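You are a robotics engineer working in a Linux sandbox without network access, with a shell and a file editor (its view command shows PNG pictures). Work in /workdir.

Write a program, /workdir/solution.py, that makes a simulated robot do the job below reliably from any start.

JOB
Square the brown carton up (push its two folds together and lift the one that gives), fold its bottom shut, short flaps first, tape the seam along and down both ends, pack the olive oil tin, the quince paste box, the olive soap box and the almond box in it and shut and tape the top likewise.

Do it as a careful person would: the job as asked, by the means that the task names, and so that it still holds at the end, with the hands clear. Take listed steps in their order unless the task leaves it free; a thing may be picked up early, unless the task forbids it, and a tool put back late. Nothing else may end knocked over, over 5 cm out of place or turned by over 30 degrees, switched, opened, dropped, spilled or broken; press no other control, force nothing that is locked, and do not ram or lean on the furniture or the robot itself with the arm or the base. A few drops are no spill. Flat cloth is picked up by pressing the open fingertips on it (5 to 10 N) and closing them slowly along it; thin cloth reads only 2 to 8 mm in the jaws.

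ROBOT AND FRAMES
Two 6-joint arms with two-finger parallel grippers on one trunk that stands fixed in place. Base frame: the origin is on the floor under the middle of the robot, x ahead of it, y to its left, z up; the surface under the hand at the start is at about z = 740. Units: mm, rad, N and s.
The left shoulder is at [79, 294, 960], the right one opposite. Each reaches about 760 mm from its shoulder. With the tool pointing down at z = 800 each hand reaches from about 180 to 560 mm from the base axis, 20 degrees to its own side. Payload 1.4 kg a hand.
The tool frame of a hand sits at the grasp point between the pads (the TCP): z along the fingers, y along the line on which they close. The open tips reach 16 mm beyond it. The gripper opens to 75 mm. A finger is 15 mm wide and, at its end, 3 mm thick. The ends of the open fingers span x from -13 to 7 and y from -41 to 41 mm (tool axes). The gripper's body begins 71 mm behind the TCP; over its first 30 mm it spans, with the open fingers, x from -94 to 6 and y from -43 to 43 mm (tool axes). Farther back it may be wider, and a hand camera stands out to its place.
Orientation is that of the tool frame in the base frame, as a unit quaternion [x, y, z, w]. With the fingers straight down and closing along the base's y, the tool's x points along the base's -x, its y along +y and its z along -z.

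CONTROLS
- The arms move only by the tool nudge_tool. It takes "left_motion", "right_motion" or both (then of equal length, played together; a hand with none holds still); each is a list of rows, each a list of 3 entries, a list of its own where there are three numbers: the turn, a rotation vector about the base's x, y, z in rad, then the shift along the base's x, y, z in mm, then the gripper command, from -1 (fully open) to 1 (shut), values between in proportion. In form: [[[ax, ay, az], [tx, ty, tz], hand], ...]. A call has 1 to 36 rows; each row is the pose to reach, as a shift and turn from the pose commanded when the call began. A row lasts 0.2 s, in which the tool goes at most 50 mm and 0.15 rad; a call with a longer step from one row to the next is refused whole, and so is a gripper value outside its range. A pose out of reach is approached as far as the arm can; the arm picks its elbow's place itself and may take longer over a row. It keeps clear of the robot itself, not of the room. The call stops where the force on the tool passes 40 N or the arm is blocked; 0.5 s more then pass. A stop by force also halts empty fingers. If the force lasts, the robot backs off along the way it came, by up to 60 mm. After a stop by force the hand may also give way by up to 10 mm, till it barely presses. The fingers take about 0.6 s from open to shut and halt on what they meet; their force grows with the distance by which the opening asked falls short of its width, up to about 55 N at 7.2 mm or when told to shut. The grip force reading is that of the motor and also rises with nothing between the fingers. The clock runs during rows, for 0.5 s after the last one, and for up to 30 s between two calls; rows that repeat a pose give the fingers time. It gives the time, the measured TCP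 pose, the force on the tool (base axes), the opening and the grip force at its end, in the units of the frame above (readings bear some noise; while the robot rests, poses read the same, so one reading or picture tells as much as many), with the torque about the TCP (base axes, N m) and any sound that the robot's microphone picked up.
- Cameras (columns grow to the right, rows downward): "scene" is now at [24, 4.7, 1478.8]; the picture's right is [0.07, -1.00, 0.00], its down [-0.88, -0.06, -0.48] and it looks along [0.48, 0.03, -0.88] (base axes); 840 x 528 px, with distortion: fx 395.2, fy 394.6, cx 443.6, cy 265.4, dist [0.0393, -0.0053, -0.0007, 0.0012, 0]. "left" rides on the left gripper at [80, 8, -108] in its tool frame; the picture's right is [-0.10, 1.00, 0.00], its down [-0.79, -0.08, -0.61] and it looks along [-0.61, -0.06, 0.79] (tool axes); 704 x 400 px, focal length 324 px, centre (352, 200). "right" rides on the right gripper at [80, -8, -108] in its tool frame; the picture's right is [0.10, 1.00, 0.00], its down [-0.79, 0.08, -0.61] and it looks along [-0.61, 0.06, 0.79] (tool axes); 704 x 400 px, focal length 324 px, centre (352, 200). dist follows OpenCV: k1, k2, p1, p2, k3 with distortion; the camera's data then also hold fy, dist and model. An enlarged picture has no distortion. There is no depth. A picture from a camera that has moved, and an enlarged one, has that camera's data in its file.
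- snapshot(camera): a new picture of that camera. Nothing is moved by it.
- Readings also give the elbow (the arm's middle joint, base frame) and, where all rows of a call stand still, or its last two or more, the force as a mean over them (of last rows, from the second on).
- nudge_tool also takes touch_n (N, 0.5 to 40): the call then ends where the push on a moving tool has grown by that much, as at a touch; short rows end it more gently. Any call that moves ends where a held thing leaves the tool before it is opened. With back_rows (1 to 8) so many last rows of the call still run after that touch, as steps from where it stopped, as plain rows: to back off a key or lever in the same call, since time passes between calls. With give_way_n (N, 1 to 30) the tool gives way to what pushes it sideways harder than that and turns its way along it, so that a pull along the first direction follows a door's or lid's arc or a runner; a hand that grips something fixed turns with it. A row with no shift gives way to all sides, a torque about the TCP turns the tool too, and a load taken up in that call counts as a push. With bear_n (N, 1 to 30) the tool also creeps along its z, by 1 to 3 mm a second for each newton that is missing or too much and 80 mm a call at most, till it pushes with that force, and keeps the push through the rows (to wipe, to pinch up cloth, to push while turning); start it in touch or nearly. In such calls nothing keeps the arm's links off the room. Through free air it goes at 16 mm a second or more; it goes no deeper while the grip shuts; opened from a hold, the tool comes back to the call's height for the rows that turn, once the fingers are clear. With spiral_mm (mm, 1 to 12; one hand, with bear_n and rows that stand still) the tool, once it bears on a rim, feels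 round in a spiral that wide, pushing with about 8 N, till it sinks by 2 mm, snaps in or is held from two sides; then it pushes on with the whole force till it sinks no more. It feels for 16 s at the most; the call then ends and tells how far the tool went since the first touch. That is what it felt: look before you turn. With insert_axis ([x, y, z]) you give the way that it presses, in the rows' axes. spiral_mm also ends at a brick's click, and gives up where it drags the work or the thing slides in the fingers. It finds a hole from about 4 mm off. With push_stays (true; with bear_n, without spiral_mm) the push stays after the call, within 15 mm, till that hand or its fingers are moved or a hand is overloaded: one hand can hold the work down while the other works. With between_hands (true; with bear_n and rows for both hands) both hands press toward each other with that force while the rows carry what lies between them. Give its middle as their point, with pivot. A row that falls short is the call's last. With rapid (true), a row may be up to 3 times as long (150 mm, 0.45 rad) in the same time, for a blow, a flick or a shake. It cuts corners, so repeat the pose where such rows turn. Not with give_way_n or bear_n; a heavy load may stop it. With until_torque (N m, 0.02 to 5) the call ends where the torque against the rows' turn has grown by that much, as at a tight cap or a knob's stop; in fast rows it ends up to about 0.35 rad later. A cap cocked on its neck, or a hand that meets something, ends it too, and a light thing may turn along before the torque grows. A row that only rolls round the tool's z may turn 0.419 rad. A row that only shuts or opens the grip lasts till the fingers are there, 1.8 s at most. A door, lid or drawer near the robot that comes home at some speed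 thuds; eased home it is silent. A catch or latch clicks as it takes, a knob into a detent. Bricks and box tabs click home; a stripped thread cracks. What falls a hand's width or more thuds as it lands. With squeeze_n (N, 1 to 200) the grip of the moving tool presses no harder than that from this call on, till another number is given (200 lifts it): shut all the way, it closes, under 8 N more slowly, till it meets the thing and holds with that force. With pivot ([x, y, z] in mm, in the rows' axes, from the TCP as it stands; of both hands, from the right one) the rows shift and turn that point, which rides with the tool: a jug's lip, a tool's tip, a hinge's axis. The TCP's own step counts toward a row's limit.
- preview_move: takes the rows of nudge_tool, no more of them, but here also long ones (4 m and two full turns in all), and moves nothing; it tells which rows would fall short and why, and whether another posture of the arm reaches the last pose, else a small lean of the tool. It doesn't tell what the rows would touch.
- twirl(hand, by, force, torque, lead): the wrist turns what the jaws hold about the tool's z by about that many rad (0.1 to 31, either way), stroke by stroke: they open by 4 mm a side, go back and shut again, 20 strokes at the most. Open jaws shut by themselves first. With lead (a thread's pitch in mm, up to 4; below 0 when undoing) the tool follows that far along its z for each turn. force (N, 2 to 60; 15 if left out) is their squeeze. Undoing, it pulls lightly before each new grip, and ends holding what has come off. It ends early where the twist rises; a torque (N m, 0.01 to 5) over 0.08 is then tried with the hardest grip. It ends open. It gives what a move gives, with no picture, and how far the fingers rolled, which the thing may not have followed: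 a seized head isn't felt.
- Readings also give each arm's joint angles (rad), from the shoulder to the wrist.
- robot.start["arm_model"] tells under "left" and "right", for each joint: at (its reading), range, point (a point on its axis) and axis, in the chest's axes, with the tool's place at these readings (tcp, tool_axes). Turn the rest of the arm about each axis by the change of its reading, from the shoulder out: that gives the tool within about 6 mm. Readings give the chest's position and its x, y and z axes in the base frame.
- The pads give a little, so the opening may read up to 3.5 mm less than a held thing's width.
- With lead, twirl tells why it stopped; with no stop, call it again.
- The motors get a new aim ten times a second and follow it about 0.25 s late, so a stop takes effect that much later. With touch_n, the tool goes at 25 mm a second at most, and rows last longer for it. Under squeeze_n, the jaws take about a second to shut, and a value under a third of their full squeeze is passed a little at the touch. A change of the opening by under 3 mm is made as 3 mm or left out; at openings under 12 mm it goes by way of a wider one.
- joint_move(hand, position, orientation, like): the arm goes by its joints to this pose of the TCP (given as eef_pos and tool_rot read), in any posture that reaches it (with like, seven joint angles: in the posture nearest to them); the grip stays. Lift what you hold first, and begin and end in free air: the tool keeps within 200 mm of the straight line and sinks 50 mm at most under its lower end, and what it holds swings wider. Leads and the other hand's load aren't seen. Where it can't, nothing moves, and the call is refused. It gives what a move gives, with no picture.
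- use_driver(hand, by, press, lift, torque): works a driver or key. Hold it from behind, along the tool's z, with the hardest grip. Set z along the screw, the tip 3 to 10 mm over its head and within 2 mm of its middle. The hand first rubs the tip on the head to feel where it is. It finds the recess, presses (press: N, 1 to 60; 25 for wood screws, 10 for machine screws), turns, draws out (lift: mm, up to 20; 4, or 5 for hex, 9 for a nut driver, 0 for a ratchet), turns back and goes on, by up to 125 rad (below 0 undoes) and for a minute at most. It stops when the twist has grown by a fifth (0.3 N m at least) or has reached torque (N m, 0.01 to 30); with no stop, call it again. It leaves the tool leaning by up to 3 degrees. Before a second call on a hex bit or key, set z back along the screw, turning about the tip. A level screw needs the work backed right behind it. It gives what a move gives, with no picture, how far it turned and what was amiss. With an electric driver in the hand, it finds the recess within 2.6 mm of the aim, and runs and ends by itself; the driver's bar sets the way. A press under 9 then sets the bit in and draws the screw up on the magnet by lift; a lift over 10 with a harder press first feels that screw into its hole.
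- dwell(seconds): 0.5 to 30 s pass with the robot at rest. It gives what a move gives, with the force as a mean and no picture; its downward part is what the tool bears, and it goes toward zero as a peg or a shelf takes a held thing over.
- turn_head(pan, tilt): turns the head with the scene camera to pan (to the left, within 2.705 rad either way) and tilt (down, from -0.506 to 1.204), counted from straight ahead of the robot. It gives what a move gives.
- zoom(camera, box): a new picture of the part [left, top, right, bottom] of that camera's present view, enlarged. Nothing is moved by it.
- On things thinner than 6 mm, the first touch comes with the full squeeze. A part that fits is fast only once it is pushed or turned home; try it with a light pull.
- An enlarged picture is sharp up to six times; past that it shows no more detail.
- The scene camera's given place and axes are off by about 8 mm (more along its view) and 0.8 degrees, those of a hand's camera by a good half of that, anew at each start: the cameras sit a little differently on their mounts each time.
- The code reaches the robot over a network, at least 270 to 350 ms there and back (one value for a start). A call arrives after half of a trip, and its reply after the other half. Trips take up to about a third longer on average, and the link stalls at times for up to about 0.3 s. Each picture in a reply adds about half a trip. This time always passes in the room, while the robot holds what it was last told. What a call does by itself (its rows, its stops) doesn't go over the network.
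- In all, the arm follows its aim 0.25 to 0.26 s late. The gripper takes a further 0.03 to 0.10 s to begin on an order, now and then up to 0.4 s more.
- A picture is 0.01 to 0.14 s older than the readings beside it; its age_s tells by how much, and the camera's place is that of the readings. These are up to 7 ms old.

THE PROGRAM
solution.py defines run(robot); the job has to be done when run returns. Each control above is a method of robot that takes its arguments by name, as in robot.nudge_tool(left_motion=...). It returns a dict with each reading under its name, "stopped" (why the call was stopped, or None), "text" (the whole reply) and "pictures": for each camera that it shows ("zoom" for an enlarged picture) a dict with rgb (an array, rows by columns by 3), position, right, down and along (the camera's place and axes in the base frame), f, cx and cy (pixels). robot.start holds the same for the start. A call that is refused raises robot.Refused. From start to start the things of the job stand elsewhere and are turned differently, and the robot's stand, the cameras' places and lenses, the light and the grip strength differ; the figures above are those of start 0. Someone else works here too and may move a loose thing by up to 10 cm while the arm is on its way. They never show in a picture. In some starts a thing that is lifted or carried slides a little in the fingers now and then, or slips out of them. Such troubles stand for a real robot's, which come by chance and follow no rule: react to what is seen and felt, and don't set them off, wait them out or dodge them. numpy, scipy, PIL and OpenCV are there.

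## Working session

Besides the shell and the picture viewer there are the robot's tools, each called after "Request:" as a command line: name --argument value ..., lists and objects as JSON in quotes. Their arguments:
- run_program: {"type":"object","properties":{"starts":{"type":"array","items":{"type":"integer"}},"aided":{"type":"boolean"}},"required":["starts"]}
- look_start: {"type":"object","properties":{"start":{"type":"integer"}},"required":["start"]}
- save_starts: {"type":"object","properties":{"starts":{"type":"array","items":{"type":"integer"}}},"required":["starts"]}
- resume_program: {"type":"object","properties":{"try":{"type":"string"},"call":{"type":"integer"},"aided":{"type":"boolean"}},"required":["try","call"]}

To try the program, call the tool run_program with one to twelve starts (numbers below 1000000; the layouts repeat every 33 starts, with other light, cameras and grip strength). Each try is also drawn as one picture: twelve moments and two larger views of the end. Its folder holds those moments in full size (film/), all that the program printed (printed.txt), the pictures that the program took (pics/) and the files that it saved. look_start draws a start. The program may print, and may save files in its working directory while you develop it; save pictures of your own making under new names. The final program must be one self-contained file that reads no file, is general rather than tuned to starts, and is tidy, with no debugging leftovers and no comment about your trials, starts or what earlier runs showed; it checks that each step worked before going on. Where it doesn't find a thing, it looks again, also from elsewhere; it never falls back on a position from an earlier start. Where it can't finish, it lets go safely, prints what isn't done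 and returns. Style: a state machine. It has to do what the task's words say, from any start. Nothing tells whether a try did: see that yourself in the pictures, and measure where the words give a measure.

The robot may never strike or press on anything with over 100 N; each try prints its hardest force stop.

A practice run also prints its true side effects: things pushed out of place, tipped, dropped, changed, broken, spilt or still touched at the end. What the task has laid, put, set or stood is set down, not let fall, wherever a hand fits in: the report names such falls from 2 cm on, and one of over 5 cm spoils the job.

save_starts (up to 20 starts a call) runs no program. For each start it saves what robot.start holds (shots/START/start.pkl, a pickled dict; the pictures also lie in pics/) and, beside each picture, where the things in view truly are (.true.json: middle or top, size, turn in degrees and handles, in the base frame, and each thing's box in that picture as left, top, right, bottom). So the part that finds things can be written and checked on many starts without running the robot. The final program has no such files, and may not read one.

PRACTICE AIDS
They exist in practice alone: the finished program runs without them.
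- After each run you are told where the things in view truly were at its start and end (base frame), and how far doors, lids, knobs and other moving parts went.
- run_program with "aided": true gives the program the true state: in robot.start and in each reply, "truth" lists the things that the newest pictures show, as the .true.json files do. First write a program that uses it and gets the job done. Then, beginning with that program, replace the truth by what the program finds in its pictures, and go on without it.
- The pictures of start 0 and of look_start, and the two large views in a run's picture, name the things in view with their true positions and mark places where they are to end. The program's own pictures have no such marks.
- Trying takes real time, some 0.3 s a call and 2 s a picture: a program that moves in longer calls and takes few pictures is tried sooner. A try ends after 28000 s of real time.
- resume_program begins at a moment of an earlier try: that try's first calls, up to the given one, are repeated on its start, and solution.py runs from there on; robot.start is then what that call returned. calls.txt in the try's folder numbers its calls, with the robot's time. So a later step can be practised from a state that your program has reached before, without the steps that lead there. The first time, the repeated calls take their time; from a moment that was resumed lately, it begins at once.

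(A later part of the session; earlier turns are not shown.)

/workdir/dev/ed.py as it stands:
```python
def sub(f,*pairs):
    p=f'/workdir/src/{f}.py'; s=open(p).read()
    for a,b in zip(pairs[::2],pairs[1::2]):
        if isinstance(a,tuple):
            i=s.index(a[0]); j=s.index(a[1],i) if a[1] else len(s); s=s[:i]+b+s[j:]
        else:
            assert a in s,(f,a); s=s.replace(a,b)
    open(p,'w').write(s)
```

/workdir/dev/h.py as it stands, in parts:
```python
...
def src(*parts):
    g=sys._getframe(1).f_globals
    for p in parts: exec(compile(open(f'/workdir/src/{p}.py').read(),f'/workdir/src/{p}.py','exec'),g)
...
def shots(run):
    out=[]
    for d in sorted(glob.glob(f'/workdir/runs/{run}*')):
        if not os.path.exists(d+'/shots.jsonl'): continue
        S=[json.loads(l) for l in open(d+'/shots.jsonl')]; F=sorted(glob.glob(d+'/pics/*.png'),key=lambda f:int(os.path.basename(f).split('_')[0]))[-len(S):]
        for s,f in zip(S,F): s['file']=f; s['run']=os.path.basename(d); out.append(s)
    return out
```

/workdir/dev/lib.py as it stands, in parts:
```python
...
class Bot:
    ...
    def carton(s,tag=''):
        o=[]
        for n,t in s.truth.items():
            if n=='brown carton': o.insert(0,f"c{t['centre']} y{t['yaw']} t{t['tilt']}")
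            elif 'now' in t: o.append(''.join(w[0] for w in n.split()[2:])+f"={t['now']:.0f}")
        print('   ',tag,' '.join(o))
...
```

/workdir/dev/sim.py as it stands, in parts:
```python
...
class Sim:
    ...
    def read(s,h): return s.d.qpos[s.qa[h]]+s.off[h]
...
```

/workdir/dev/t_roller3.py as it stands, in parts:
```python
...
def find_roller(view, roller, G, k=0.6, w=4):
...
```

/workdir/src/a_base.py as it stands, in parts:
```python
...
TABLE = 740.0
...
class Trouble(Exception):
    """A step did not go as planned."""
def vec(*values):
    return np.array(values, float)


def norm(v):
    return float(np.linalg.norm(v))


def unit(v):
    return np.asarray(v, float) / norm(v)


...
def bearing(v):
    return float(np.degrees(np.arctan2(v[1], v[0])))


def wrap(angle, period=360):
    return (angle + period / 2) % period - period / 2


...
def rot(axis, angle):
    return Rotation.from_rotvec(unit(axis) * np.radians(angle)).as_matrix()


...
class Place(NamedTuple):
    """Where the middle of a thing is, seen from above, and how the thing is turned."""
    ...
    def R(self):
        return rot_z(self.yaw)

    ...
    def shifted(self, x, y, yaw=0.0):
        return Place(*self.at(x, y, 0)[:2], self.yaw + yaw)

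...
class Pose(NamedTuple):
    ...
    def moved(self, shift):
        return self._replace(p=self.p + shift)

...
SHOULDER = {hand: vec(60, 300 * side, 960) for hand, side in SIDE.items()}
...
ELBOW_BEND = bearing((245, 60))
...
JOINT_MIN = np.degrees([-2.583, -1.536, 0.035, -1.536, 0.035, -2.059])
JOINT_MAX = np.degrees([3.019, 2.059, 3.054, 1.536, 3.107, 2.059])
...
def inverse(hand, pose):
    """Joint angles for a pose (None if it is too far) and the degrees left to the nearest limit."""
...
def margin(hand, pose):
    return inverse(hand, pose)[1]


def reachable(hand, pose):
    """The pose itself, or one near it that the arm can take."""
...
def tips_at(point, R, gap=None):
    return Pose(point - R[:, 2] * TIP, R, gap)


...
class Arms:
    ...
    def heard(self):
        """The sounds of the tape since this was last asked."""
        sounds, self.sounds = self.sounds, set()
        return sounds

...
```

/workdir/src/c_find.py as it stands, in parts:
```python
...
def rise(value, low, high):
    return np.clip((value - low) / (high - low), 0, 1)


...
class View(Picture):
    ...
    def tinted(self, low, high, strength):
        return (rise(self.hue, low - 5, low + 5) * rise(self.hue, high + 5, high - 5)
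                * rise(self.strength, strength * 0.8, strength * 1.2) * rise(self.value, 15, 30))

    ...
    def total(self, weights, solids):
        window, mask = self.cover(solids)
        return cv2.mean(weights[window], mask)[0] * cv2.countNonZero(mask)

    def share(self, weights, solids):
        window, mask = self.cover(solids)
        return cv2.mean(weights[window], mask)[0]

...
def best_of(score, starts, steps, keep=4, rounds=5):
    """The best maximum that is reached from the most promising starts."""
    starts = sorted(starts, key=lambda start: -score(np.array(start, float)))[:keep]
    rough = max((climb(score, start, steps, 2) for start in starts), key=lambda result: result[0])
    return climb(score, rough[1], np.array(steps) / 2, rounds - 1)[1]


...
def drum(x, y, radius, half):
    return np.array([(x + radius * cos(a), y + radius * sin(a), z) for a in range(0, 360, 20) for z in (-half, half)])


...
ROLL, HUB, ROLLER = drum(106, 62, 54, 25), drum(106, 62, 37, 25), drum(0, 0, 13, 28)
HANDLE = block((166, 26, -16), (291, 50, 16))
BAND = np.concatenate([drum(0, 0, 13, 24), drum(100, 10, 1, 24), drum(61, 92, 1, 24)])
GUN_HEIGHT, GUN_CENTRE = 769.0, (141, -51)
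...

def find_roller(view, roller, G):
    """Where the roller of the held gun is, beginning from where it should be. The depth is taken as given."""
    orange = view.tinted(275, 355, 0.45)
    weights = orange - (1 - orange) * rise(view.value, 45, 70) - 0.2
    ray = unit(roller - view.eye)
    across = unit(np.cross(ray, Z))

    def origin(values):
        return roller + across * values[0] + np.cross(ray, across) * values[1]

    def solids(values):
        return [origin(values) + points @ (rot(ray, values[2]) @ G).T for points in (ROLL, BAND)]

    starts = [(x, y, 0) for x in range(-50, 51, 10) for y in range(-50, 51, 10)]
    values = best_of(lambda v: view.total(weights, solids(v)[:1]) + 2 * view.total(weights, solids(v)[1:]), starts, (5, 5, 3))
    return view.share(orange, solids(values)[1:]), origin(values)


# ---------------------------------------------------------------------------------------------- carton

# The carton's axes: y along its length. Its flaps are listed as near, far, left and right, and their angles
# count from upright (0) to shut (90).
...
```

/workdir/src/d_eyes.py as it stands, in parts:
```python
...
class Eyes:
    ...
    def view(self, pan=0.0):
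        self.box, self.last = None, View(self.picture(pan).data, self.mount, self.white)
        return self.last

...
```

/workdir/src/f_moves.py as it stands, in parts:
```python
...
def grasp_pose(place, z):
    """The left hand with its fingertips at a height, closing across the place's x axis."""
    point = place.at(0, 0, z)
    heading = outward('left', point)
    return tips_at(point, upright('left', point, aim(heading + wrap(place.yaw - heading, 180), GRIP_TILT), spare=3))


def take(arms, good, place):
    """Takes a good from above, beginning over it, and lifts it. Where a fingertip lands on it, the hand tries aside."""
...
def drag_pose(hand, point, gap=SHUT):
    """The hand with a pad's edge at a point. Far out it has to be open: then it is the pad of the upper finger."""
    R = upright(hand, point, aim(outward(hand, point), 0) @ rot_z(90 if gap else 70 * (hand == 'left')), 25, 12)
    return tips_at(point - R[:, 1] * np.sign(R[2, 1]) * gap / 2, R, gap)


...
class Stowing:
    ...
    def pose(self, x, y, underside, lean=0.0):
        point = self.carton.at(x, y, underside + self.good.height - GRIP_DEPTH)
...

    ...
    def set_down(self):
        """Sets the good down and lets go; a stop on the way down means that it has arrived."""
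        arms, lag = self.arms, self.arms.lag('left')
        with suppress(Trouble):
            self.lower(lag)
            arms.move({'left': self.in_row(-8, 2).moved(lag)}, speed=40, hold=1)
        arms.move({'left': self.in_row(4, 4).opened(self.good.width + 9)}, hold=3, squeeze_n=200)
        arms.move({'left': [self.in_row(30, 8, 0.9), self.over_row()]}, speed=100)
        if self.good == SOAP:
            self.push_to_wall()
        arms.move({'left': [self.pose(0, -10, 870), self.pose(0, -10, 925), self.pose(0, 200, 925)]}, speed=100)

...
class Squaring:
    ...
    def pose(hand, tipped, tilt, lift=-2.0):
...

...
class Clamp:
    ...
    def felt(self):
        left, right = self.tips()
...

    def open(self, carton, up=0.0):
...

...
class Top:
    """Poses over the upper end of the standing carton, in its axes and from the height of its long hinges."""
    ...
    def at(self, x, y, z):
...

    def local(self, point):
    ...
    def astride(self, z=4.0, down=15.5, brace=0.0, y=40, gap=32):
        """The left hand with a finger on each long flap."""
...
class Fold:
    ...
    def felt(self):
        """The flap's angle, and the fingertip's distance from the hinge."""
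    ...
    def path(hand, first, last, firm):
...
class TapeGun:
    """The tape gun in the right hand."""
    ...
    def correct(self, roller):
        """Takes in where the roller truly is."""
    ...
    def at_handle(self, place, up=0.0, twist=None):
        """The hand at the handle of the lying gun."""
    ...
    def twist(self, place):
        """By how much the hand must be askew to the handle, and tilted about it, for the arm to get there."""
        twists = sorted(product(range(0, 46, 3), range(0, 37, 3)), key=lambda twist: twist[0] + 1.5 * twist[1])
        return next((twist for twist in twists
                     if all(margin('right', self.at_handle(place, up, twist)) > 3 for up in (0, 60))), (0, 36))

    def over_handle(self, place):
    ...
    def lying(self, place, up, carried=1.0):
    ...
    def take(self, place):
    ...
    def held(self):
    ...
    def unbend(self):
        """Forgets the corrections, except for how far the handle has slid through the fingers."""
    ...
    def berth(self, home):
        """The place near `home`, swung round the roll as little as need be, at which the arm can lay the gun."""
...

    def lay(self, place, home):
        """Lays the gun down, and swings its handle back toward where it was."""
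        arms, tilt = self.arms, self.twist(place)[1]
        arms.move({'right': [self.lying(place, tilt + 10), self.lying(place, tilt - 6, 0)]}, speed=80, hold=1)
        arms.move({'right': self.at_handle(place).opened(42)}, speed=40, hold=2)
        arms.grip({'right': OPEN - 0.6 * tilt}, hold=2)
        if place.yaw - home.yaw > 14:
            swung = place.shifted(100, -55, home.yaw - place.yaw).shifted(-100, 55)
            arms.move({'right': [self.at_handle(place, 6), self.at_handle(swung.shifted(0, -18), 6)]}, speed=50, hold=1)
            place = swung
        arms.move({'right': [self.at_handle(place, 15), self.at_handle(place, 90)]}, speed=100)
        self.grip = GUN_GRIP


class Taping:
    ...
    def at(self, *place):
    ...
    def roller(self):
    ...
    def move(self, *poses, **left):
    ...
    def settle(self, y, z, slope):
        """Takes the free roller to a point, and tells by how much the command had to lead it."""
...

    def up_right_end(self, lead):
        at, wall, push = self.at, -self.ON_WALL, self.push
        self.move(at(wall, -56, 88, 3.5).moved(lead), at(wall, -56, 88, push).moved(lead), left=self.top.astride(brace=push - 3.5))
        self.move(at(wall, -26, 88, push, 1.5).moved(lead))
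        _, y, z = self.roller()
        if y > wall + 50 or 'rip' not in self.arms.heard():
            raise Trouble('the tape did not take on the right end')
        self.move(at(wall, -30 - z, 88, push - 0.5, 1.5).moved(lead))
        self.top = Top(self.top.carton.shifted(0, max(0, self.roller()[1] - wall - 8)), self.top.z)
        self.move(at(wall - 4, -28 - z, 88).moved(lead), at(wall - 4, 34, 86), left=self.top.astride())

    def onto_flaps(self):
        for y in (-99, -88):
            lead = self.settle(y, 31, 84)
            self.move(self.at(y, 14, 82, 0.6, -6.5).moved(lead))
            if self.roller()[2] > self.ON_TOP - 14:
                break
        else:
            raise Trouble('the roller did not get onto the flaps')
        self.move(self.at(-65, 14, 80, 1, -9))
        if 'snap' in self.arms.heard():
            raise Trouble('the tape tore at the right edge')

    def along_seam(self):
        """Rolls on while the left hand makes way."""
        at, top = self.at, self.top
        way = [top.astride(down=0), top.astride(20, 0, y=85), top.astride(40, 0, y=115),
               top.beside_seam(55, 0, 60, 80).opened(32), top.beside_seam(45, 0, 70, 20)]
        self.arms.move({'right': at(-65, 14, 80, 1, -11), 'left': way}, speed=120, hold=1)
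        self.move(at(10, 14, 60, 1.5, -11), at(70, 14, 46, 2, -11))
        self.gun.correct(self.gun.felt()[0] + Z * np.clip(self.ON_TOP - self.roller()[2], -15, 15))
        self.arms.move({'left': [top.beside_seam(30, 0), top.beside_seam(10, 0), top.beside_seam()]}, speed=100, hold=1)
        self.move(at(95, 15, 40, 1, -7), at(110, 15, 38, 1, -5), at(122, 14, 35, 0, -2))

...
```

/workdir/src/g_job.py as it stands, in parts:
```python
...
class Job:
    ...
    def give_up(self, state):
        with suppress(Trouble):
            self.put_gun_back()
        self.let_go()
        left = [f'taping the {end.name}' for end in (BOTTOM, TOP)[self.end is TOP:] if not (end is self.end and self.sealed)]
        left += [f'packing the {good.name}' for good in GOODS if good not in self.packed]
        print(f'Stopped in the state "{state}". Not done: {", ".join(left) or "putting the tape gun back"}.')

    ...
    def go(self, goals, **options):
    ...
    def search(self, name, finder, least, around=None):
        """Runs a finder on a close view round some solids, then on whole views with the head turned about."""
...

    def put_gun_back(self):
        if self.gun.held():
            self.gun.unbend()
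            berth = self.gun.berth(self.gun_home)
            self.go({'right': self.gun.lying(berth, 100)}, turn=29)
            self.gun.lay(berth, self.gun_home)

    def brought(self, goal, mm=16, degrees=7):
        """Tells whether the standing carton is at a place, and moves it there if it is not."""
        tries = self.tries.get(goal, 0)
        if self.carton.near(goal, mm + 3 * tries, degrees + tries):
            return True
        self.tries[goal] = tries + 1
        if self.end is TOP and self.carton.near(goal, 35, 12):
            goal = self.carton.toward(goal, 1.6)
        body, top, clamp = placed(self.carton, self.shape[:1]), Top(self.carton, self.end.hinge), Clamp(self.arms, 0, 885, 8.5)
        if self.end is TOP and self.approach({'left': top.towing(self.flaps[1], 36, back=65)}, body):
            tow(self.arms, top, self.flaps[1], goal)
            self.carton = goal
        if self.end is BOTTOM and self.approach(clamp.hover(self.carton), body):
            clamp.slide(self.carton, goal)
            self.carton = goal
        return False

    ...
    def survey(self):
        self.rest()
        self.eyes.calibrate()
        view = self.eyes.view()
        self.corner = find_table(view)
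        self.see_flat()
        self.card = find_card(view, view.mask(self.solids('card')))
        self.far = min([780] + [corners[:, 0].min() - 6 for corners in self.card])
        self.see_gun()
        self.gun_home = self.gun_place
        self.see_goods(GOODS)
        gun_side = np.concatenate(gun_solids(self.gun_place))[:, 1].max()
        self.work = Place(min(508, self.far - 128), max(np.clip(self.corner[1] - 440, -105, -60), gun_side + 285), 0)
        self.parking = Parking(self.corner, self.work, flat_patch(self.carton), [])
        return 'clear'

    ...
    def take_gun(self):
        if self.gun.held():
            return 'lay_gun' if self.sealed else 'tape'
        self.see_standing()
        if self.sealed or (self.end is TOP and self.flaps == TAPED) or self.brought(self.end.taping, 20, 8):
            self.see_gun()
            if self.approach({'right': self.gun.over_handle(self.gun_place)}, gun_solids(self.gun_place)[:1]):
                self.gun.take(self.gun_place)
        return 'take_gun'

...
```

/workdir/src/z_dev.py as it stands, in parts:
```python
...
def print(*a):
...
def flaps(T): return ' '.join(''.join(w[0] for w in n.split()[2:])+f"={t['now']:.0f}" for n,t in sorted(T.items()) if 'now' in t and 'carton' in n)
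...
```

```bash
cd /workdir/dev; cat > t_twist.py <<'E'
from h import *
src('a_base','b_pic','c_find','d_eyes','e_plan','f_moves')
g=TapeGun(None); seen={}
for d in sorted(glob.glob('/workdir/runs/1[2-9]*')):
    n=int(d.split('start')[1])
    if not os.path.exists(d+'/log.txt'): continue
    s=open(d+'/log.txt').read()
    m=re.search(r'^\[0 t0\] survey.*?gun \[\s*([-\d.]+)\s+([-\d.]+)\s+([-\d.]+)\s*\]',s,re.S)
    if m and len(m[0])<900: seen[n%33]=(n,*map(float,m.groups()))
for i,(n,x,y,yaw) in sorted(seen.items()):
    p=Place(x,y,yaw+180).shifted(-141,51)
    h=g.at_handle(p,0,(0,0)).p; b=g.berth(p)
    print(i,n,round(x),round(y),round(wrap(p.yaw-180)),'grip',h[:2].round(),round(norm(h[:2]-SHOULDER['right'][:2])),g.twist(p),'berth',round(b.yaw-p.yaw),g.twist(b))
E
python3 t_twist.py
```

```text
0 66 488 -510 27 grip [ 453. -542.] 462 (0, 0) berth 0 (0, 0)
1 67 568 -672 13 grip [ 526. -695.] 611 (6, 12) berth 8 (0, 9)
2 68 541 -643 -11 grip [ 493. -647.] 555 (33, 0) berth 30 (0, 6)
3 69 501 -491 9 grip [ 458. -511.] 450 (21, 0) berth 18 (0, 0)
4 70 556 -725 20 grip [ 517. -753.] 644 (0, 24) berth 0 (0, 18)
5 71 489 -621 17 grip [ 449. -647.] 521 (0, 0) berth 0 (0, 0)
6 72 432 -629 12 grip [ 390. -651.] 482 (0, 0) berth 0 (0, 0)
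7 73 553 -593 5 grip [ 508. -610.] 545 (18, 0) berth 18 (0, 0)
8 41 583 -481 12 grip [ 541. -503.] 522 (24, 0) berth 22 (0, 0)
9 42 474 -636 10 grip [ 431. -657.] 515 (6, 0) berth 4 (0, 0)
10 43 565 -630 0 grip [ 519. -643.] 573 (24, 3) berth 22 (0, 9)
11 11 619 -415 20 grip [ 580. -443.] 540 (24, 0) berth 22 (0, 0)
12 12 524 -686 10 grip [ 481. -707.] 585 (6, 6) berth 6 (0, 3)
13 46 585 -693 14 grip [ 544. -717.] 638 (6, 21) berth 6 (0, 18)
14 47 424 -486 10 grip [ 381. -507.] 382 (12, 0) berth 12 (0, 0)
15 48 526 -522 30 grip [ 493. -556.] 503 (0, 0) berth 0 (0, 0)
16 49 582 -624 -6 grip [ 535. -632.] 580 (30, 3) berth 28 (0, 12)
17 50 650 -642 10 grip [ 607. -663.] 656 (15, 24) berth 16 (0, 27)
18 51 523 -445 28 grip [ 488. -478.] 464 (6, 0) berth 6 (0, 0)
19 52 544 -509 12 grip [ 502. -531.] 499 (18, 0) berth 18 (0, 0)
20 53 458 -526 15 grip [ 417. -550.] 436 (6, 0) berth 6 (0, 0)
21 54 569 -625 -11 grip [ 521. -629.] 567 (36, 0) berth 32 (0, 9)
22 55 539 -453 -4 grip [ 492. -463.] 462 (42, 0) berth 36 (0, 0)
23 56 554 -669 -4 grip [ 507. -679.] 586 (24, 6) berth 22 (0, 9)
24 57 520 -512 15 grip [ 479. -536.] 481 (15, 0) berth 12 (0, 0)
25 58 561 -604 28 grip [ 526. -637.] 576 (0, 3) berth 0 (0, 3)
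26 59 609 -494 14 grip [ 568. -518.] 552 (21, 0) berth 20 (0, 3)
27 60 524 -586 10 grip [ 481. -607.] 521 (12, 0) berth 12 (0, 0)
29 62 417 -651 -12 grip [ 369. -654.] 470 (21, 0) berth 20 (0, 0)
30 63 644 -578 -16 grip [ 596. -578.] 604 (45, 36) berth 0 (0, 36)
31 64 611 -603 -5 grip [ 564. -612.] 593 (33, 6) berth 32 (0, 15)
32 65 646 -713 14 grip [ 605. -737.] 698 (6, 36) berth 6 (0, 33)
```

```bash
cd /workdir/dev; python3 - <<'E'
from ed import sub
sub('c_find',('def find_roller(view, roller, G):','# ---------------------------------------------------------------------------------------------- carton'),'''def find_roller(view, roller, G):
    """Where the roller of the held gun is, beginning from where it should be. The depth is taken as given."""
    orange, vivid = view.tinted(275, 355, 0.45), view.tinted(275, 355, 0.9)
    weights = orange - (1 - orange) * rise(view.value, 45, 70) - 0.2
    ray = unit(roller - view.eye)
    across = unit(np.cross(ray, Z))
    beyond = G.T @ unit(np.cross(ray, np.cross(ray, G @ (80, 50, 0)))) * 26
    parts = ((weights, ROLL), (2 * weights, BAND), (4 * vivid, BAND_END), (-4 * vivid, BAND_END + beyond))

    def origin(values):
        return roller + across * values[0] + np.cross(ray, across) * values[1]

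    def solids(values, points):
        return [origin(values) + points @ (rot(ray, values[2]) @ G).T]

    starts = [(x, y, 0) for x in range(-60, 61, 10) for y in range(-60, 61, 10)]
    values = best_of(lambda v: sum(view.total(weights, solids(v, points)) for weights, points in parts), starts, (5, 5, 3))
    return view.share(orange, solids(values, BAND)), origin(values)


''',"BAND = np.concatenate([drum(0, 0, 13, 24), drum(100, 10, 1, 24), drum(61, 92, 1, 24)])","BAND_END = drum(0, 0, 13, 22)\nBAND = np.concatenate([drum(0, 0, 13, 24), drum(100, 10, 1, 24), drum(61, 92, 1, 24)])")
sub('f_moves',"for up in (0, 60))), (0, 36))","for up in (0, 60))), twists[-1])")
E
python3 t_roller2.py | tail -5; cat > t_b.py <<'E'
from h import *
src('a_base','b_pic','c_find','d_eyes','e_plan','f_moves')
g=TapeGun(None)
for x,y,yaw in [(644,-578,-16),(611,-603,-5),(646,-713,14),(650,-642,10),(539,-453,-4),(680,-600,-20),(700,-700,0)]:
    p=Place(x,y,yaw+180).shifted(-141,51); b=g.berth(p)
    print(x,y,yaw,g.twist(p),'berth',round(b.yaw-p.yaw),g.twist(b),vec(*b.shifted(*GUN_CENTRE)[:2]).round(),end=' | ')
    for rest in (0,10):
        s=b.shifted(100, -55, p.yaw+rest - b.yaw).shifted(-100, 55); print(vec(*s.shifted(*GUN_CENTRE)[:2]).round(),g.twist(s.shifted(0,-18)),end=' ')
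    print()
E
python3 t_b.py
```

```text
120_start34 330 0.81 [ -0.4  32.8 -24.4] st [0.35, 0.88, 1.16]
124_start46 172 0.85 [  6.6 -38.7  38. ] st [0.07, 0.8, 1.28]
124_start46 224 0.89 [ -2.8 -35.6  33.4] st [0.07, 0.69, 1.34]
156_start63 156 0.81 [16.3  2.7  2.6] st [0.53, 0.86, 1.24]
110 [-0.5  2.2 -1.5] [ 3.8 10.3  7.9]
644 -578 -16 (45, 36) berth 46 (0, 24) [ 657. -588.] | [ 650. -557.] (45, 36) [ 649. -564.] (42, 9) 
611 -603 -5 (33, 6) berth 32 (0, 15) [ 619. -613.] | [ 612. -591.] (36, 3) [ 613. -598.] (24, 6) 
646 -713 14 (6, 36) berth 6 (0, 33) [ 642. -696.] | [ 641. -692.] (9, 27) [ 644. -698.] (0, 33) 
650 -642 10 (15, 24) berth 16 (0, 27) [ 651. -631.] | [ 646. -620.] (18, 18) [ 649. -627.] (9, 21) 
539 -453 -4 (42, 0) berth 36 (0, 0) [ 548. -477.] | [ 539. -453.] (42, 0) [ 540. -460.] (30, 0) 
680 -600 -20 (45, 36) berth 48 (0, 36) [ 693. -612.] | [ 688. -579.] (45, 36) [ 686. -586.] (45, 21) 
700 -700 0 (45, 36) berth 48 (45, 36) [ 717. -707.] | [ 700. -678.] (45, 36) [ 701. -685.] (45, 36) 
```

```bash
cd /workdir/dev; python3 - <<'E'
from ed import sub
sub('f_moves',"""    def lay(self, place, home):
        \"\"\"Lays the gun down, and swings its handle back toward where it was.\"\"\"""","""    def lay(self, place, swing):
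        \"\"\"Lays the gun down, and swings its handle back by an angle.\"\"\"""",
"""        if place.yaw - home.yaw > 14:
            swung = place.shifted(100, -55, home.yaw - place.yaw).shifted(-100, 55)""","""        if swing > 14:
            swung = place.shifted(100, -55, -min(swing, 36)).shifted(-100, 55)""")
sub('g_job',("    def put_gun_back(self):","    def brought("),'''    def put_gun_down(self, place, as_it_was=True):
        """Lays the gun near a place: turned as it was, or so that the hand gets at it well."""
        if self.gun.held():
            self.gun.unbend()
            berth = self.gun.berth(place)
            self.go({'right': self.gun.lying(berth, 100)}, turn=29)
            self.gun.lay(berth, (berth.yaw - place.yaw) * as_it_was)

''',"""        with suppress(Trouble):
            self.put_gun_back()""","""        with suppress(Trouble):
            self.put_gun_down(self.gun_home)""",
"""        self.put_gun_back()
""","""        self.put_gun_down(self.gun_home, self.sealed)
""",
"""                self.gun.take(self.gun_place)
""","""                self.gun_home = self.gun_home or self.gun_place
                self.gun.take(self.gun_place)
                if min(self.gun.twist(self.gun_place)) > 15 and not self.sealed:
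                    self.put_gun_down(self.gun_place, False)
""","""        self.gun_home = self.gun_place
        self.see_goods""","""        self.see_goods""")
sub('f_moves',"""        self.move(at(wall, -30 - z, 88, push - 0.5, 1.5).moved(lead))
        self.top = Top(self.top.carton.shifted(0, max(0, self.roller()[1] - wall - 8)), self.top.z)
        self.move(at(wall - 4, -28 - z, 88).moved(lead), at(wall - 4, 34, 86), left=self.top.astride())

    def onto_flaps(self):
        for y in (-99, -88):
            lead = self.settle(y, 31, 84)
            self.move(self.at(y, 14, 82, 0.6, -6.5).moved(lead))
            if self.roller()[2] > self.ON_TOP - 14:
                break
        else:
            raise Trouble('the roller did not get onto the flaps')
""","""        self.move(at(wall, -30 - z, 88, push - 0.5, 1.5).moved(lead))
        slid = self.top.local(self.arms.pose('left').tips)[1] - held
        self.top = Top(self.top.carton.shifted(0, max(0, min(slid, self.roller()[1] - wall - 8))), self.top.z)
        if self.roller()[1] > wall + 25:
            self.gun.correct(self.gun.felt()[0] + Z * np.clip(self.ON_TOP - self.roller()[2], 0, 20))
        self.move(at(wall - 4, -28 - z, 88).moved(lead), at(wall - 4, 34, 86), left=self.top.astride())

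    def onto_flaps(self):
        for y in (-99, -88):
            lead = self.settle(y, 31, 84)
            self.move(self.at(y, 14, 82, 0.6, -6.5).moved(lead))
            if self.roller()[2] > self.ON_TOP - 14:
                break
        else:
            raise Trouble('the roller did not get onto the flaps')
""")
E
grep -n "held" ../src/f_moves.py | head -20; grep -h ' T ' ../runs/1[45]*/log.txt | awk '{print}' | sed 's/  */ /g' | grep -E '\[ ?-?[0-9]+\. -(9[0-9]|8[0-9]|10[0-9])\. ' | cut -c1-70 | head -30
```

```text
28:    check_held(arms, good)
30:    check_held(arms, good)
37:def check_held(arms, good):
45:    check_held(arms, good)
93:    """Puts the held good into the carton."""
120:        check_held(arms, self.good)
594:    def held(self):
598:        if not self.held():
692:        slid = self.top.local(self.arms.pose('left').tips)[1] - held
 T 178 [ -3. -97. 28.] [ 2. -3. -2.] L [-4. 42. 1.] [-1. -1. 15.] 
 T 179 [ -4. -91. 13.] [ 1. -3. 4.] L [-4. 42. 1.] [-1. 0. 14.] rip
 T 179 [ -2. -97. 26.] [ 2. -3. -2.] L [-6. 42. 1.] [-1. -0. 15.] 
 T 180 [ -2. -98. 28.] [-1. 1. -7.] L [-6. 42. 1.] [-2. -1. 15.] 
 T 181 [ -3. -92. 13.] [ 2. -4. 3.] L [-6. 42. 1.] [-1. 0. 15.] rip
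 T 220 [ -5. -96. 26.] [ 2. -1. -4.] L [ 0. 22. 4.] [ 0. -6. 12.] C [ 
 T 222 [ -3. -98. 32.] [-3. 3. -8.] L [ 0. 22. 4.] [ 0. -6. 12.] C [ 6
 T 224 [-17. -82. -1.] [-0. -1. 1.] L [ 0. 22. 4.] [ 1. -6. 11.] C [ 6
 T 226 [ -7. -86. 22.] [ 0. -1. -4.] L [ 0. 22. 4.] [-0. -5. 11.] C [ 
 T 228 [ -0. -90. 40.] [-2. 1. -5.] L [ 0. 22. 4.] [ 0. -4. 11.] C [ 6
 T 230 [ -2. -89. 35.] [ 1. -3. -2.] L [ 0. 22. 4.] [ 1. -4. 11.] C [ 
```

```bash
cd /workdir/dev; python3 - <<'E'
from ed import sub
sub('f_moves',("    def up_right_end(self, lead):","    def onto_flaps(self):"),'''    def up_right_end(self, lead):
        """Sticks the tape on and rolls up. A roller that goes on without the left hand has gone over the edge early."""
        at, wall, push, left = self.at, -self.ON_WALL, self.push, self.arms.pose('left').tips
        self.move(at(wall, -56, 88, 3.5).moved(lead), at(wall, -56, 88, push).moved(lead), left=self.top.astride(brace=push - 3.5))
        self.move(at(wall, -26, 88, push, 1.5).moved(lead))
        _, y, z = self.roller()
        if y > wall + 50 or 'rip' not in self.arms.heard():
            raise Trouble('the tape did not take on the right end')
        self.move(at(wall, -30 - z, 88, push - 0.5, 1.5).moved(lead))
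        slid, gone = (self.arms.pose('left').tips - left) @ self.top.carton.R @ Y, self.roller()[1] - wall - 8
        if gone > slid + 35:
            self.touches_flaps(20)
            gone = slid
        self.top = Top(self.top.carton.shifted(0, max(0, gone)), self.top.z)
        self.move(at(wall - 4, -28 - z, 88).moved(lead), at(wall - 4, 34, 86), left=self.top.astride())

    def touches_flaps(self, most):
        """Takes in that the roller lies on the shut flaps."""
        self.gun.correct(self.gun.felt()[0] + Z * np.clip(self.ON_TOP - self.roller()[2], -most, most))

''',"        self.gun.correct(self.gun.felt()[0] + Z * np.clip(self.ON_TOP - self.roller()[2], -15, 15))\n","        self.touches_flaps(15)\n")
E
cd ..; TR=2 ./dv turn_over 156_start63 144; ./lg 156_start67 200 | sed -n 1,24p | cut -c1-250
```

```text
== 156_start67
[0] survey | flat [514 -268 14] g0.98
[14] clear | shift quince paste box drag [633 167 0] [506 244 6]
[23] clear | shift almond box drag [580 -1 6] [681 246 31]
[33] clear | shift quince paste box carry [514 238 6] [559 270 90]
[46] clear | shift olive soap box carry [510 106 140] [463 287 90]
[59] clear | shift olive oil tin drag [688 2 68] [435 143 71]
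[69] clear | shift olive oil tin carry [447 138 72] [388 258 90]
[82] clear | shift olive oil tin drag [396 255 89] [387 265 91]
[93] clear | shift olive oil tin drag [397 264 90] [388 266 90]
[104] clear | shift olive oil tin drag [396 267 90] [389 258 88]
[114] clear | shift olive oil tin drag [400 267 87] [388 260 86]
[125] clear | shift olive oil tin drag [400 265 87] [387 265 87]
[135] clear | shift olive oil tin drag [402 266 84] [387 260 83] | olive oil tin [402 261 -99] err [-2.9 4.5 6.8] g0.75 tilt0 BAD
[146] clear | olive oil tin [402 259 -98] err [-1 4.5 6.5] g0.00 tilt0 BAD | shift olive oil tin drag [401 263 88] [388 265 88]
[157] clear |!! ValueError: loop
```

Request:
resume_program --try "156_start63" --call 144 --aided true

```text
start 63: the program ran to its end; ended at 392 s after 18 calls; force stops 5, the hardest at 40 N; side effects: parcel gun is still touched; picture: runs/160_start63/film.png
truly, at the start (base frame, mm): brown carton middle [452.0, -75.0, 742.0], turned -72.0 degrees; olive oil tin middle [492.0, 117.0, 759.0], turned 8.0 degrees; brown carton inside top [410.0, -89.0, 818.0], turned -72.0 degrees; quince paste box middle [454.0, 220.0, 756.0], turned 169.0 degrees; olive soap box middle [687.0, 134.0, 755.0], turned 128.0 degrees; almond box middle [700.0, 265.0, 759.0], turned 65.0 degrees; brown carton left bottom flap middle [361.0, -67.0, 748.0], turned to 0.0 degrees (shut 90.0, open 0.0); brown carton front bottom flap middle [368.0, -102.0, 742.0], turned to 0.0 degrees (shut 90.0, open 0.0); brown carton back bottom flap middle [413.0, -245.0, 751.0], turned to 0.0 degrees (shut 90.0, open 0.0); brown carton left wall middle [442.0, -42.0, 748.0], turned to 2.0 degrees (shut 90.0, open 0.0); brown carton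 back wall middle [498.0, -218.0, 751.0], turned to 178.0 degrees (shut 90.0, open 0.0); brown carton left top flap middle [523.0, -16.0, 748.0], turned to 0.0 degrees (shut 90.0, open 0.0); brown carton front top flap middle [537.0, -48.0, 742.0], turned to 0.0 degrees (shut 90.0, open 0.0); brown carton back top flap middle [582.0, -191.0, 751.0], turned to 0.0 degrees (shut 90.0, open 0.0)
truly, at the end (base frame, mm): brown carton middle [384.0, -138.0, 866.0], turned -34.0 degrees; olive oil tin middle [570.0, 281.0, 759.0], turned 0.0 degrees; brown carton inside top [427.0, -75.0, 911.0], turned -34.0 degrees; quince paste box middle [440.0, 284.0, 756.0], turned 180.0 degrees; olive soap box middle [447.0, 394.0, 755.0], turned 156.0 degrees; almond box middle [700.0, 265.0, 759.0], turned 65.0 degrees; green tape gun middle [569.0, -424.0, 821.0], turned 80.0 degrees; brown carton right top flap middle [522.0, -140.0, 782.0], turned to -0.0 degrees (shut 90.0, open 0.0); brown carton right bottom flap middle [492.0, -117.0, 912.0], turned to 91.8 degrees (shut 90.0, open 0.0); brown carton front top flap middle [384.0, -138.0, 778.0], turned to -0.5 degrees (shut 90.0, open 0.0); brown carton front bottom flap middle [401.0, -113.0, 941.0], turned to 52.0 degrees (shut 90.0, open 0.0); leaflet middle [888.0, -190.0, 873.0], turned -105.0 degrees; brown carton back bottom flap middle [460.0, -38.0, 943.0], turned to 47.6 degrees (shut 90.0, open 0.0); brown carton back wall middle [476.0, -15.0, 866.0], turned to 92.6 degrees (shut 90.0, open 0.0); brown carton back top flap middle [476.0, -16.0, 778.0], turned to 1.4 degrees (shut 90.0, open 0.0)
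truly, parts that move: brown carton left bottom flap turns from 90 (shut) to 0 (open) degrees: 0 at the start, 0 to 94.6 on the way, 94.6 at the end; brown carton front bottom flap turns from 90 (shut) to 0 (open) degrees: 0 at the start, 0 to 52 on the way, 52 at the end; brown carton back bottom flap turns from 90 (shut) to 0 (open) degrees: 0 at the start, 0 to 47.6 on the way, 47.6 at the end; brown carton left wall turns from 90 (shut) to 0 (open) degrees: 2 at the start, 2 to 87.4 on the way, 87.4 at the end; brown carton back wall turns from 90 (shut) to 0 (open) degrees: 178 at the start, 92.6 to 178 on the way, 92.6 at the end; brown carton left top flap turns from 90 (shut) to 0 (open) degrees: 0 at the start, 0 to 0 on the way, 0 at the end; brown carton front top flap turns from 90 (shut) to 0 (open) degrees: 0 at the start, -0.5 to 0 on the way, -0.5 at the end; brown carton back top flap turns from 90 (shut) to 0 (open) degrees: 0 at the start, 0 to 1.4 on the way, 1.4 at the end
```

```bash
cd /workdir; cat runs/160*/log.txt | cut -c1-260; cat runs/160*/calls.txt | tail -20; ./sh 160 4 320 f6 f7 f8 f9 f10 f11
```

```text
[144 t0] survey
[144 t0] take_gun
    carton [427. -74.  56.] err [ 1.1 -2.8  0. ] g0.88  t90 fbf=52 
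    gun [ 644.  -580.5  -14.5] no truth
   >> 154 stopped in row 13 (right hand): the arm was blocked; the commanded pose is now the measured one
take_gun: stopped in row 13 (right hand): the arm was blocked; the commanded pose is now the measured one
   >> 156 right hand out of reach, approached as far as the arm can: row 5 (row 5: the arm can't take that pose from this posture; short by 8.0 mm and 0.0 rad) stopped in row 5 (right hand): the force on the tool passed its limit at 40 N (the readings are from
   >> 157 stopped in row 8 (right hand): the force on the tool passed its limit at 40 N (the readings are from after the
[157 t383] take_gun
[157 t383] tape
   >> 158 stopped in row 6 (right hand): the force on the tool passed its limit at 40 N (the readings are from after the
tape: stopped in row 6 (right hand): the force on the tool passed its limit at 40 N (the readings are from after the stop); the commanded pose is now the measured one
   >> 160 stopped in row 5 (right hand): the force on the tool passed its limit at 40 N (the readings are from after the
   >> 161 stopped in row 7 (right hand): the force on the tool passed its limit at 40 N (the readings are from after the
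          ^^^^^^^^^^^^^^^^^^^^^^^^^^^^
ValueError: troubles

143 345.7 s nudge_tool
144 349.0 s nudge_tool
145 354.9 s nudge_tool
146 355.4 s zoom
147 356.1 s zoom
148 362.6 s nudge_tool
149 362.9 s zoom
150 364.9 s nudge_tool
151 366.8 s nudge_tool
152 369.1 s nudge_tool
153 371.9 s nudge_tool
154 376.2 s nudge_tool
155 378.1 s nudge_tool
156 380.3 s nudge_tool
157 382.8 s nudge_tool
158 384.7 s nudge_tool
159 387.0 s nudge_tool
160 389.2 s nudge_tool
161 391.3 s nudge_tool
162 391.7 s snapshot
```

View /workdir/m.png

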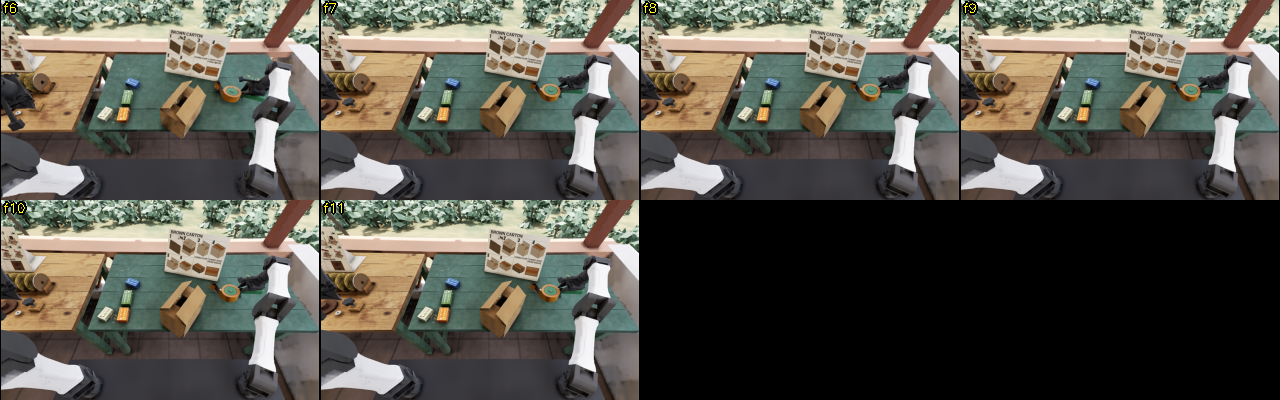

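```bash
cd /workdir/dev; cat > t_b2.py <<'E'
from h import *
src('a_base','b_pic','c_find','d_eyes','e_plan','f_moves')
g=TapeGun(None)
p=Place(644,-580.5,180-14.5).shifted(-141,51); b=g.berth(p); print(g.twist(p),g.twist(b),b.yaw-p.yaw)
print(JOINT_MIN,JOINT_MAX)
for n,P in (('over',g.over_handle(p)),('at',g.at_handle(p)),('lift',g.lying(p,100)),('berth',g.lying(b,100)),('berth0',g.lying(b,0))):
    print(n,P.p,inverse('right',P),inverse('right',reachable('right',P)))
for sk in (30,45,60):
  for ti in (0,12,24,36): print(sk,ti,[inverse('right',g.at_handle(p,up,(sk,ti))) for up in (0,)])
E
python3 t_b2.py; python3 - <<'E'
import json
for l in open('/workdir/runs/160_start63/shots.jsonl'): s=json.loads(l)
print(s['poses']['right'])
E
```

```text
(45, 24) (0, 21) 44.0
[-148.  -88.    2.  -88.    2. -118.] [173. 118. 175.  88. 178. 118.]
over [ 596.2 -581.6  850. ] (array([-32.3,  53.5,  65.2,  33.3,  87.1, 114.7]), np.float64(3.2373833493508215)) (array([-32.3,  53.5,  65.2,  33.3,  87.1, 114.7]), np.float64(3.2373833493508215))
at [ 596.2 -581.6  770. ] (array([-32.3,  61.3,  69.6,  21.2,  87.1, 114.7]), np.float64(3.2373833493508215)) (array([-32.3,  61.3,  69.6,  21.2,  87.1, 114.7]), np.float64(3.2373833493508215))
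lift [ 617.3 -589.8  911.6] (array([-32.3,  50.3,  61.6,  32.5,  85.5, 115.4]), np.float64(2.5838739315211825)) (array([-32.3,  50.3,  61.6,  32.5,  85.5, 115.4]), np.float64(2.5838739315211825))
berth [ 634.3 -623.2  908.6] (array([-34.6,  71. ,  20.9,  56.1,  82.9, 115.1]), np.float64(2.920553207806421)) (array([-34.6,  71. ,  20.9,  56.1,  82.9, 115.1]), np.float64(2.920553207806421))
berth0 [ 644.3 -630.1  809.1] (array([-34.6,  77.6,  30.3,  40.4,  82.9, 115.1]), np.float64(2.9045202738897586)) (array([-34.6,  77.6,  30.3,  40.4,  82.9, 115.1]), np.float64(2.9045202738897586))
30 0 [(array([-33.9,  82.3,  23.5,  64.3,  78.7, 131.6]), np.float64(-13.655449962867792))]
30 12 [(array([-31.6,  66.1,  57. ,  37.9,  87. , 131.8]), np.float64(-13.806088894196009))]
30 24 [(array([-29.3,  59.4,  73.4,  19.6,  95.5, 130.6]), np.float64(-12.630182586911033))]
30 36 [(array([-27.1,  56.2,  85.1,   2.4, 104.1, 127.9]), np.float64(-9.926145244605863))]
45 0 [(None, np.float64(-22.550529384150366))]
45 12 [(array([-33.7,  71.5,  46.1,  45.2,  81.6, 115.5]), np.float64(2.510621151251698))]
45 24 [(array([-32.3,  61.3,  69.6,  21.2,  87.1, 114.7]), np.float64(3.2373833493508215))]
45 36 [(array([-30.8,  56.6,  84.6,   0.2,  92.6, 112.9]), np.float64(5.103432298075802))]
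60 0 [(None, np.float64(-49.061610155626624))]
60 12 [(None, np.float64(-3.161722095989319))]
60 24 [(array([-34.7,  65.8,  60.2,  28. ,  79.1,  99.1]), np.float64(18.88218680806193))]
60 36 [(array([-34.2,  59.2,  79. ,   4. ,  81.2,  98.4]), np.float64(19.551431350368574))]
[[584.8, -456.1, 861.4], [[-0.08548133797572224, 0.9621281415348873, 0.25884817968165047], [0.9942769858858976, 0.06566621382380297, 0.08426875874071695], [0.06407976432178036, 0.2645701941426325, -0.9622351044187667]]]
```

```bash
cd /workdir; ./sh 160 2 630 f5 f6 f7 f11; ls runs/160*/film
```

```text
00_346s.png
01_346s.png
02_365s.png
03_365s.png
04_365s.png
05_385s.png
06_385s.png
07_392s.png
08_392s.png
09_392s.png
10_392s.png
11_392s.png
```

View /workdir/m.png

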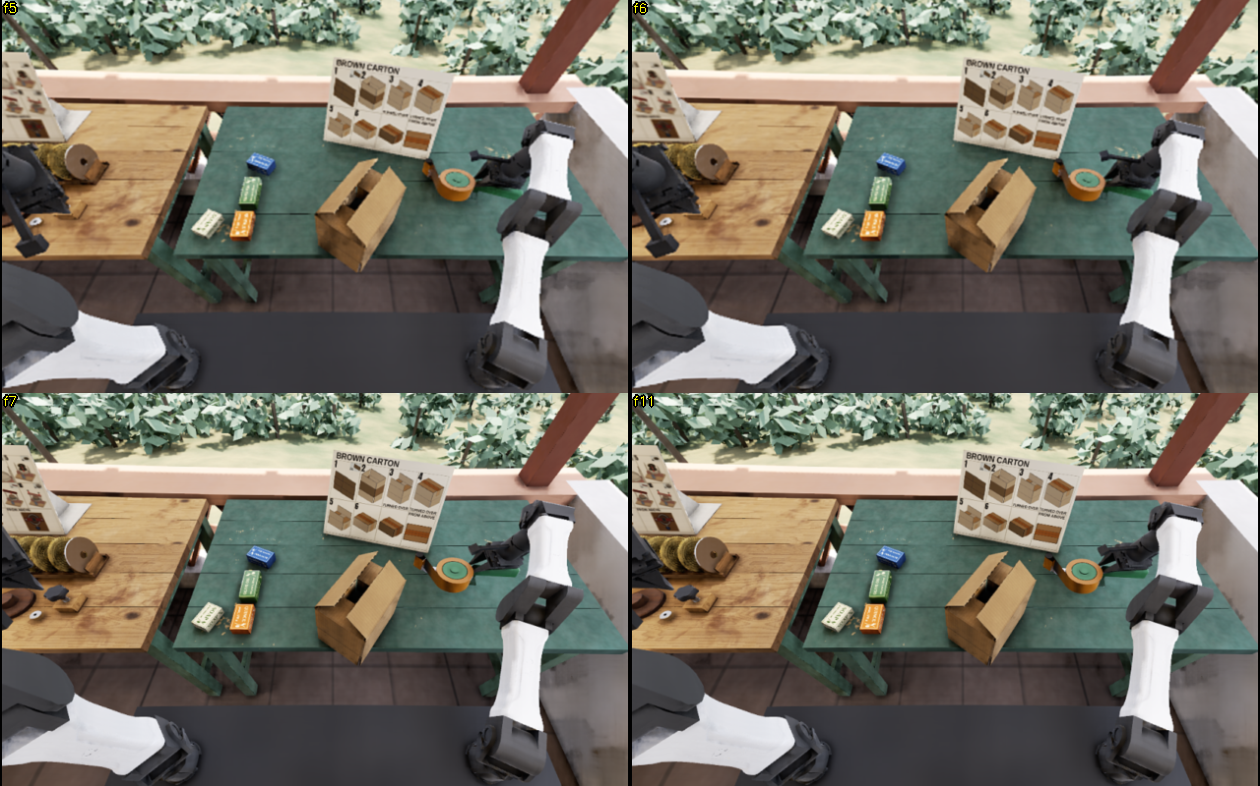

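```bash
cd /workdir/dev; cat > t_r.py <<'E'
from h import *
src('a_base','b_pic','c_find','d_eyes','e_plan','f_moves')
for name,f in (('drag',lambda p:drag_pose('left',np.append(p,TABLE+35))),('dragopen',lambda p:drag_pose('left',np.append(p,TABLE+35),40)),('flatR',lambda p:drag_pose('left',np.append(p,TABLE+10))),('grasp',lambda p:grasp_pose(Place(*p,90),TABLE+20)),('graspup',lambda p:grasp_pose(Place(*p,90),TABLE+100))):
    print(name,[(r,round(np.degrees(np.arccos(-(P:=f(vec(60+r,300))).R[2,2]))),round(margin('left',P))) for r in ((600,650,680,700,720,740) if 'grasp' not in name else (450,480,510,540))])
E
python3 t_r.py; python3 - <<'E'
from ed import sub
sub('a_base',"np.min(JOINT_MAX - q), bend)","np.min(JOINT_MAX - q), bend - LEAST_BEND)","q[2] - ELBOW_BEND < 3:","q[2] - ELBOW_BEND < LEAST_BEND + 2:",
"ELBOW_BEND = bearing((245, 60))\n","ELBOW_BEND = bearing((245, 60))\nLEAST_BEND = 16.0  # With a straighter elbow, the force readings run wild.\n",
"least=0.0, spare=7.0, bend=0.0):","least=0.0, spare=7.0):","""        q, left = inverse(hand, tips_at(point, tilted))
        if left > spare and q[2] > ELBOW_BEND + bend:
""","""        if margin(hand, tips_at(point, tilted)) > spare:
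""")
E
python3 t_r.py; python3 t_b.py; python3 t_twist.py | awk '{ if ($0 ~ /, (1[2-9]|[23][0-9])\)/) print}'
```

```text
drag [(600, 25, 37), (650, 32, 18), (680, 39, 14), (700, 45, 16), (720, 51, 15), (740, 58, 12)]
dragopen [(600, 25, 32), (650, 28, 32), (680, 36, 32), (700, 42, 31), (720, 48, 30), (740, 55, 26)]
flatR [(600, 25, 38), (650, 31, 13), (680, 39, 15), (700, 45, 16), (720, 51, 13), (740, 60, 15)]
grasp [(450, 7, 31), (480, 7, 31), (510, 7, 22), (540, 7, 9)]
graspup [(450, 7, 24), (480, 7, 17), (510, 7, 5), (540, 9, 10)]
drag [(600, 25, 21), (650, 35, 15), (680, 43, 15), (700, 49, 15), (720, 55, 12), (740, 65, 13)]
dragopen [(600, 25, 32), (650, 32, 27), (680, 39, 24), (700, 45, 23), (720, 52, 21), (740, 62, 19)]
flatR [(600, 25, 22), (650, 34, 12), (680, 43, 15), (700, 49, 14), (720, 56, 12), (740, 67, 12)]
grasp [(450, 7, 31), (480, 7, 31), (510, 7, 18), (540, 8, 7)]
graspup [(450, 7, 24), (480, 7, 17), (510, 7, 8), (540, 10, 5)]
644 -578 -16 (45, 36) berth 46 (0, 24) [ 657. -588.] | [ 650. -557.] (45, 36) [ 649. -564.] (42, 12) 
611 -603 -5 (33, 9) berth 32 (0, 18) [ 619. -607.] | [ 613. -585.] (36, 3) [ 613. -592.] (24, 6) 
646 -713 14 (45, 36) berth 6 (0, 36) [ 642. -696.] | [ 641. -692.] (9, 30) [ 644. -698.] (0, 33) 
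650 -642 10 (15, 27) berth 16 (0, 30) [ 651. -631.] | [ 646. -620.] (18, 18) [ 649. -627.] (9, 21) 
539 -453 -4 (42, 0) berth 36 (0, 0) [ 548. -477.] | [ 539. -453.] (42, 0) [ 540. -460.] (30, 0) 
680 -600 -20 (45, 36) berth 48 (0, 36) [ 693. -612.] | [ 688. -579.] (45, 36) [ 686. -586.] (45, 24) 
700 -700 0 (45, 36) berth 48 (45, 36) [ 717. -707.] | [ 700. -678.] (45, 36) [ 701. -685.] (45, 36) 
1 67 568 -672 13 grip [ 526. -695.] 611 (6, 12) berth 8 (0, 12)
4 70 556 -725 20 grip [ 517. -753.] 644 (0, 24) berth 0 (0, 18)
13 46 585 -693 14 grip [ 544. -717.] 638 (6, 21) berth 6 (0, 18)
16 49 582 -624 -6 grip [ 535. -632.] 580 (30, 6) berth 30 (0, 15)
17 50 650 -642 10 grip [ 607. -663.] 656 (15, 27) berth 16 (0, 27)
21 54 569 -625 -11 grip [ 521. -629.] 567 (36, 3) berth 32 (0, 12)
23 56 554 -669 -4 grip [ 507. -679.] 586 (24, 6) berth 22 (0, 12)
30 63 644 -578 -16 grip [ 596. -578.] 604 (45, 36) berth 46 (0, 24)
31 64 611 -603 -5 grip [ 564. -612.] 593 (33, 9) berth 32 (0, 18)
32 65 646 -713 14 grip [ 605. -737.] 698 (45, 36) berth 6 (0, 36)
```

```bash
cd /workdir/dev; python3 - <<'E'
from ed import sub
sub('a_base',"return None, -1 - lack","return None, -LEAST_BEND - lack")
sub('f_moves',("        twists = sorted(product(","    def over_handle("),'''        def cost(twist):
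            lack = 3 - min(3, *(margin('right', self.at_handle(place, up, twist)) for up in (0, 40)))
            return twist[0] + 1.5 * twist[1] + 20 * lack

        return min(product(range(0, 46, 3), range(0, 37, 3)), key=cost)

''')
E
time python3 t_b.py; python3 t_twist.py | awk '{ if ($0 ~ /, (1[2-9]|[23][0-9])\)/) print}'; cd ..;  TR=2 ./dv turn_over 156_start63 144
```

```text
644 -578 -16 (45, 36) berth 46 (0, 24) [ 657. -588.] | [ 650. -557.] (45, 36) [ 649. -564.] (42, 9) 
611 -603 -5 (33, 9) berth 32 (0, 18) [ 619. -607.] | [ 613. -585.] (36, 3) [ 613. -592.] (24, 6) 
646 -713 14 (0, 36) berth 6 (0, 36) [ 642. -696.] | [ 641. -692.] (9, 30) [ 644. -698.] (0, 33) 
650 -642 10 (15, 27) berth 16 (0, 27) [ 651. -631.] | [ 646. -620.] (18, 18) [ 649. -627.] (9, 21) 
539 -453 -4 (42, 0) berth 36 (0, 0) [ 548. -477.] | [ 539. -453.] (42, 0) [ 540. -460.] (30, 0) 
680 -600 -20 (45, 36) berth 48 (0, 36) [ 693. -612.] | [ 688. -579.] (45, 36) [ 686. -586.] (45, 21) 
700 -700 0 (15, 36) berth 14 (0, 36) [ 702. -688.] | [ 700. -678.] (18, 36) [ 701. -685.] (6, 36) 
1 67 568 -672 13 grip [ 526. -695.] 611 (6, 12) berth 6 (0, 9)
4 70 556 -725 20 grip [ 517. -753.] 644 (0, 24) berth 0 (0, 18)
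10 43 565 -630 0 grip [ 519. -643.] 573 (21, 0) berth 22 (0, 12)
13 46 585 -693 14 grip [ 544. -717.] 638 (6, 21) berth 6 (0, 18)
16 49 582 -624 -6 grip [ 535. -632.] 580 (30, 3) berth 28 (0, 12)
17 50 650 -642 10 grip [ 607. -663.] 656 (15, 24) berth 16 (0, 27)
21 54 569 -625 -11 grip [ 521. -629.] 567 (36, 0) berth 32 (0, 12)
23 56 554 -669 -4 grip [ 507. -679.] 586 (24, 6) berth 22 (0, 12)
30 63 644 -578 -16 grip [ 596. -578.] 604 (45, 36) berth 46 (0, 24)
31 64 611 -603 -5 grip [ 564. -612.] 593 (33, 9) berth 32 (0, 18)
32 65 646 -713 14 grip [ 605. -737.] 698 (0, 36) berth 6 (0, 36)
real	0m3.813s
user	0m3.962s
sys	0m0.056s
```

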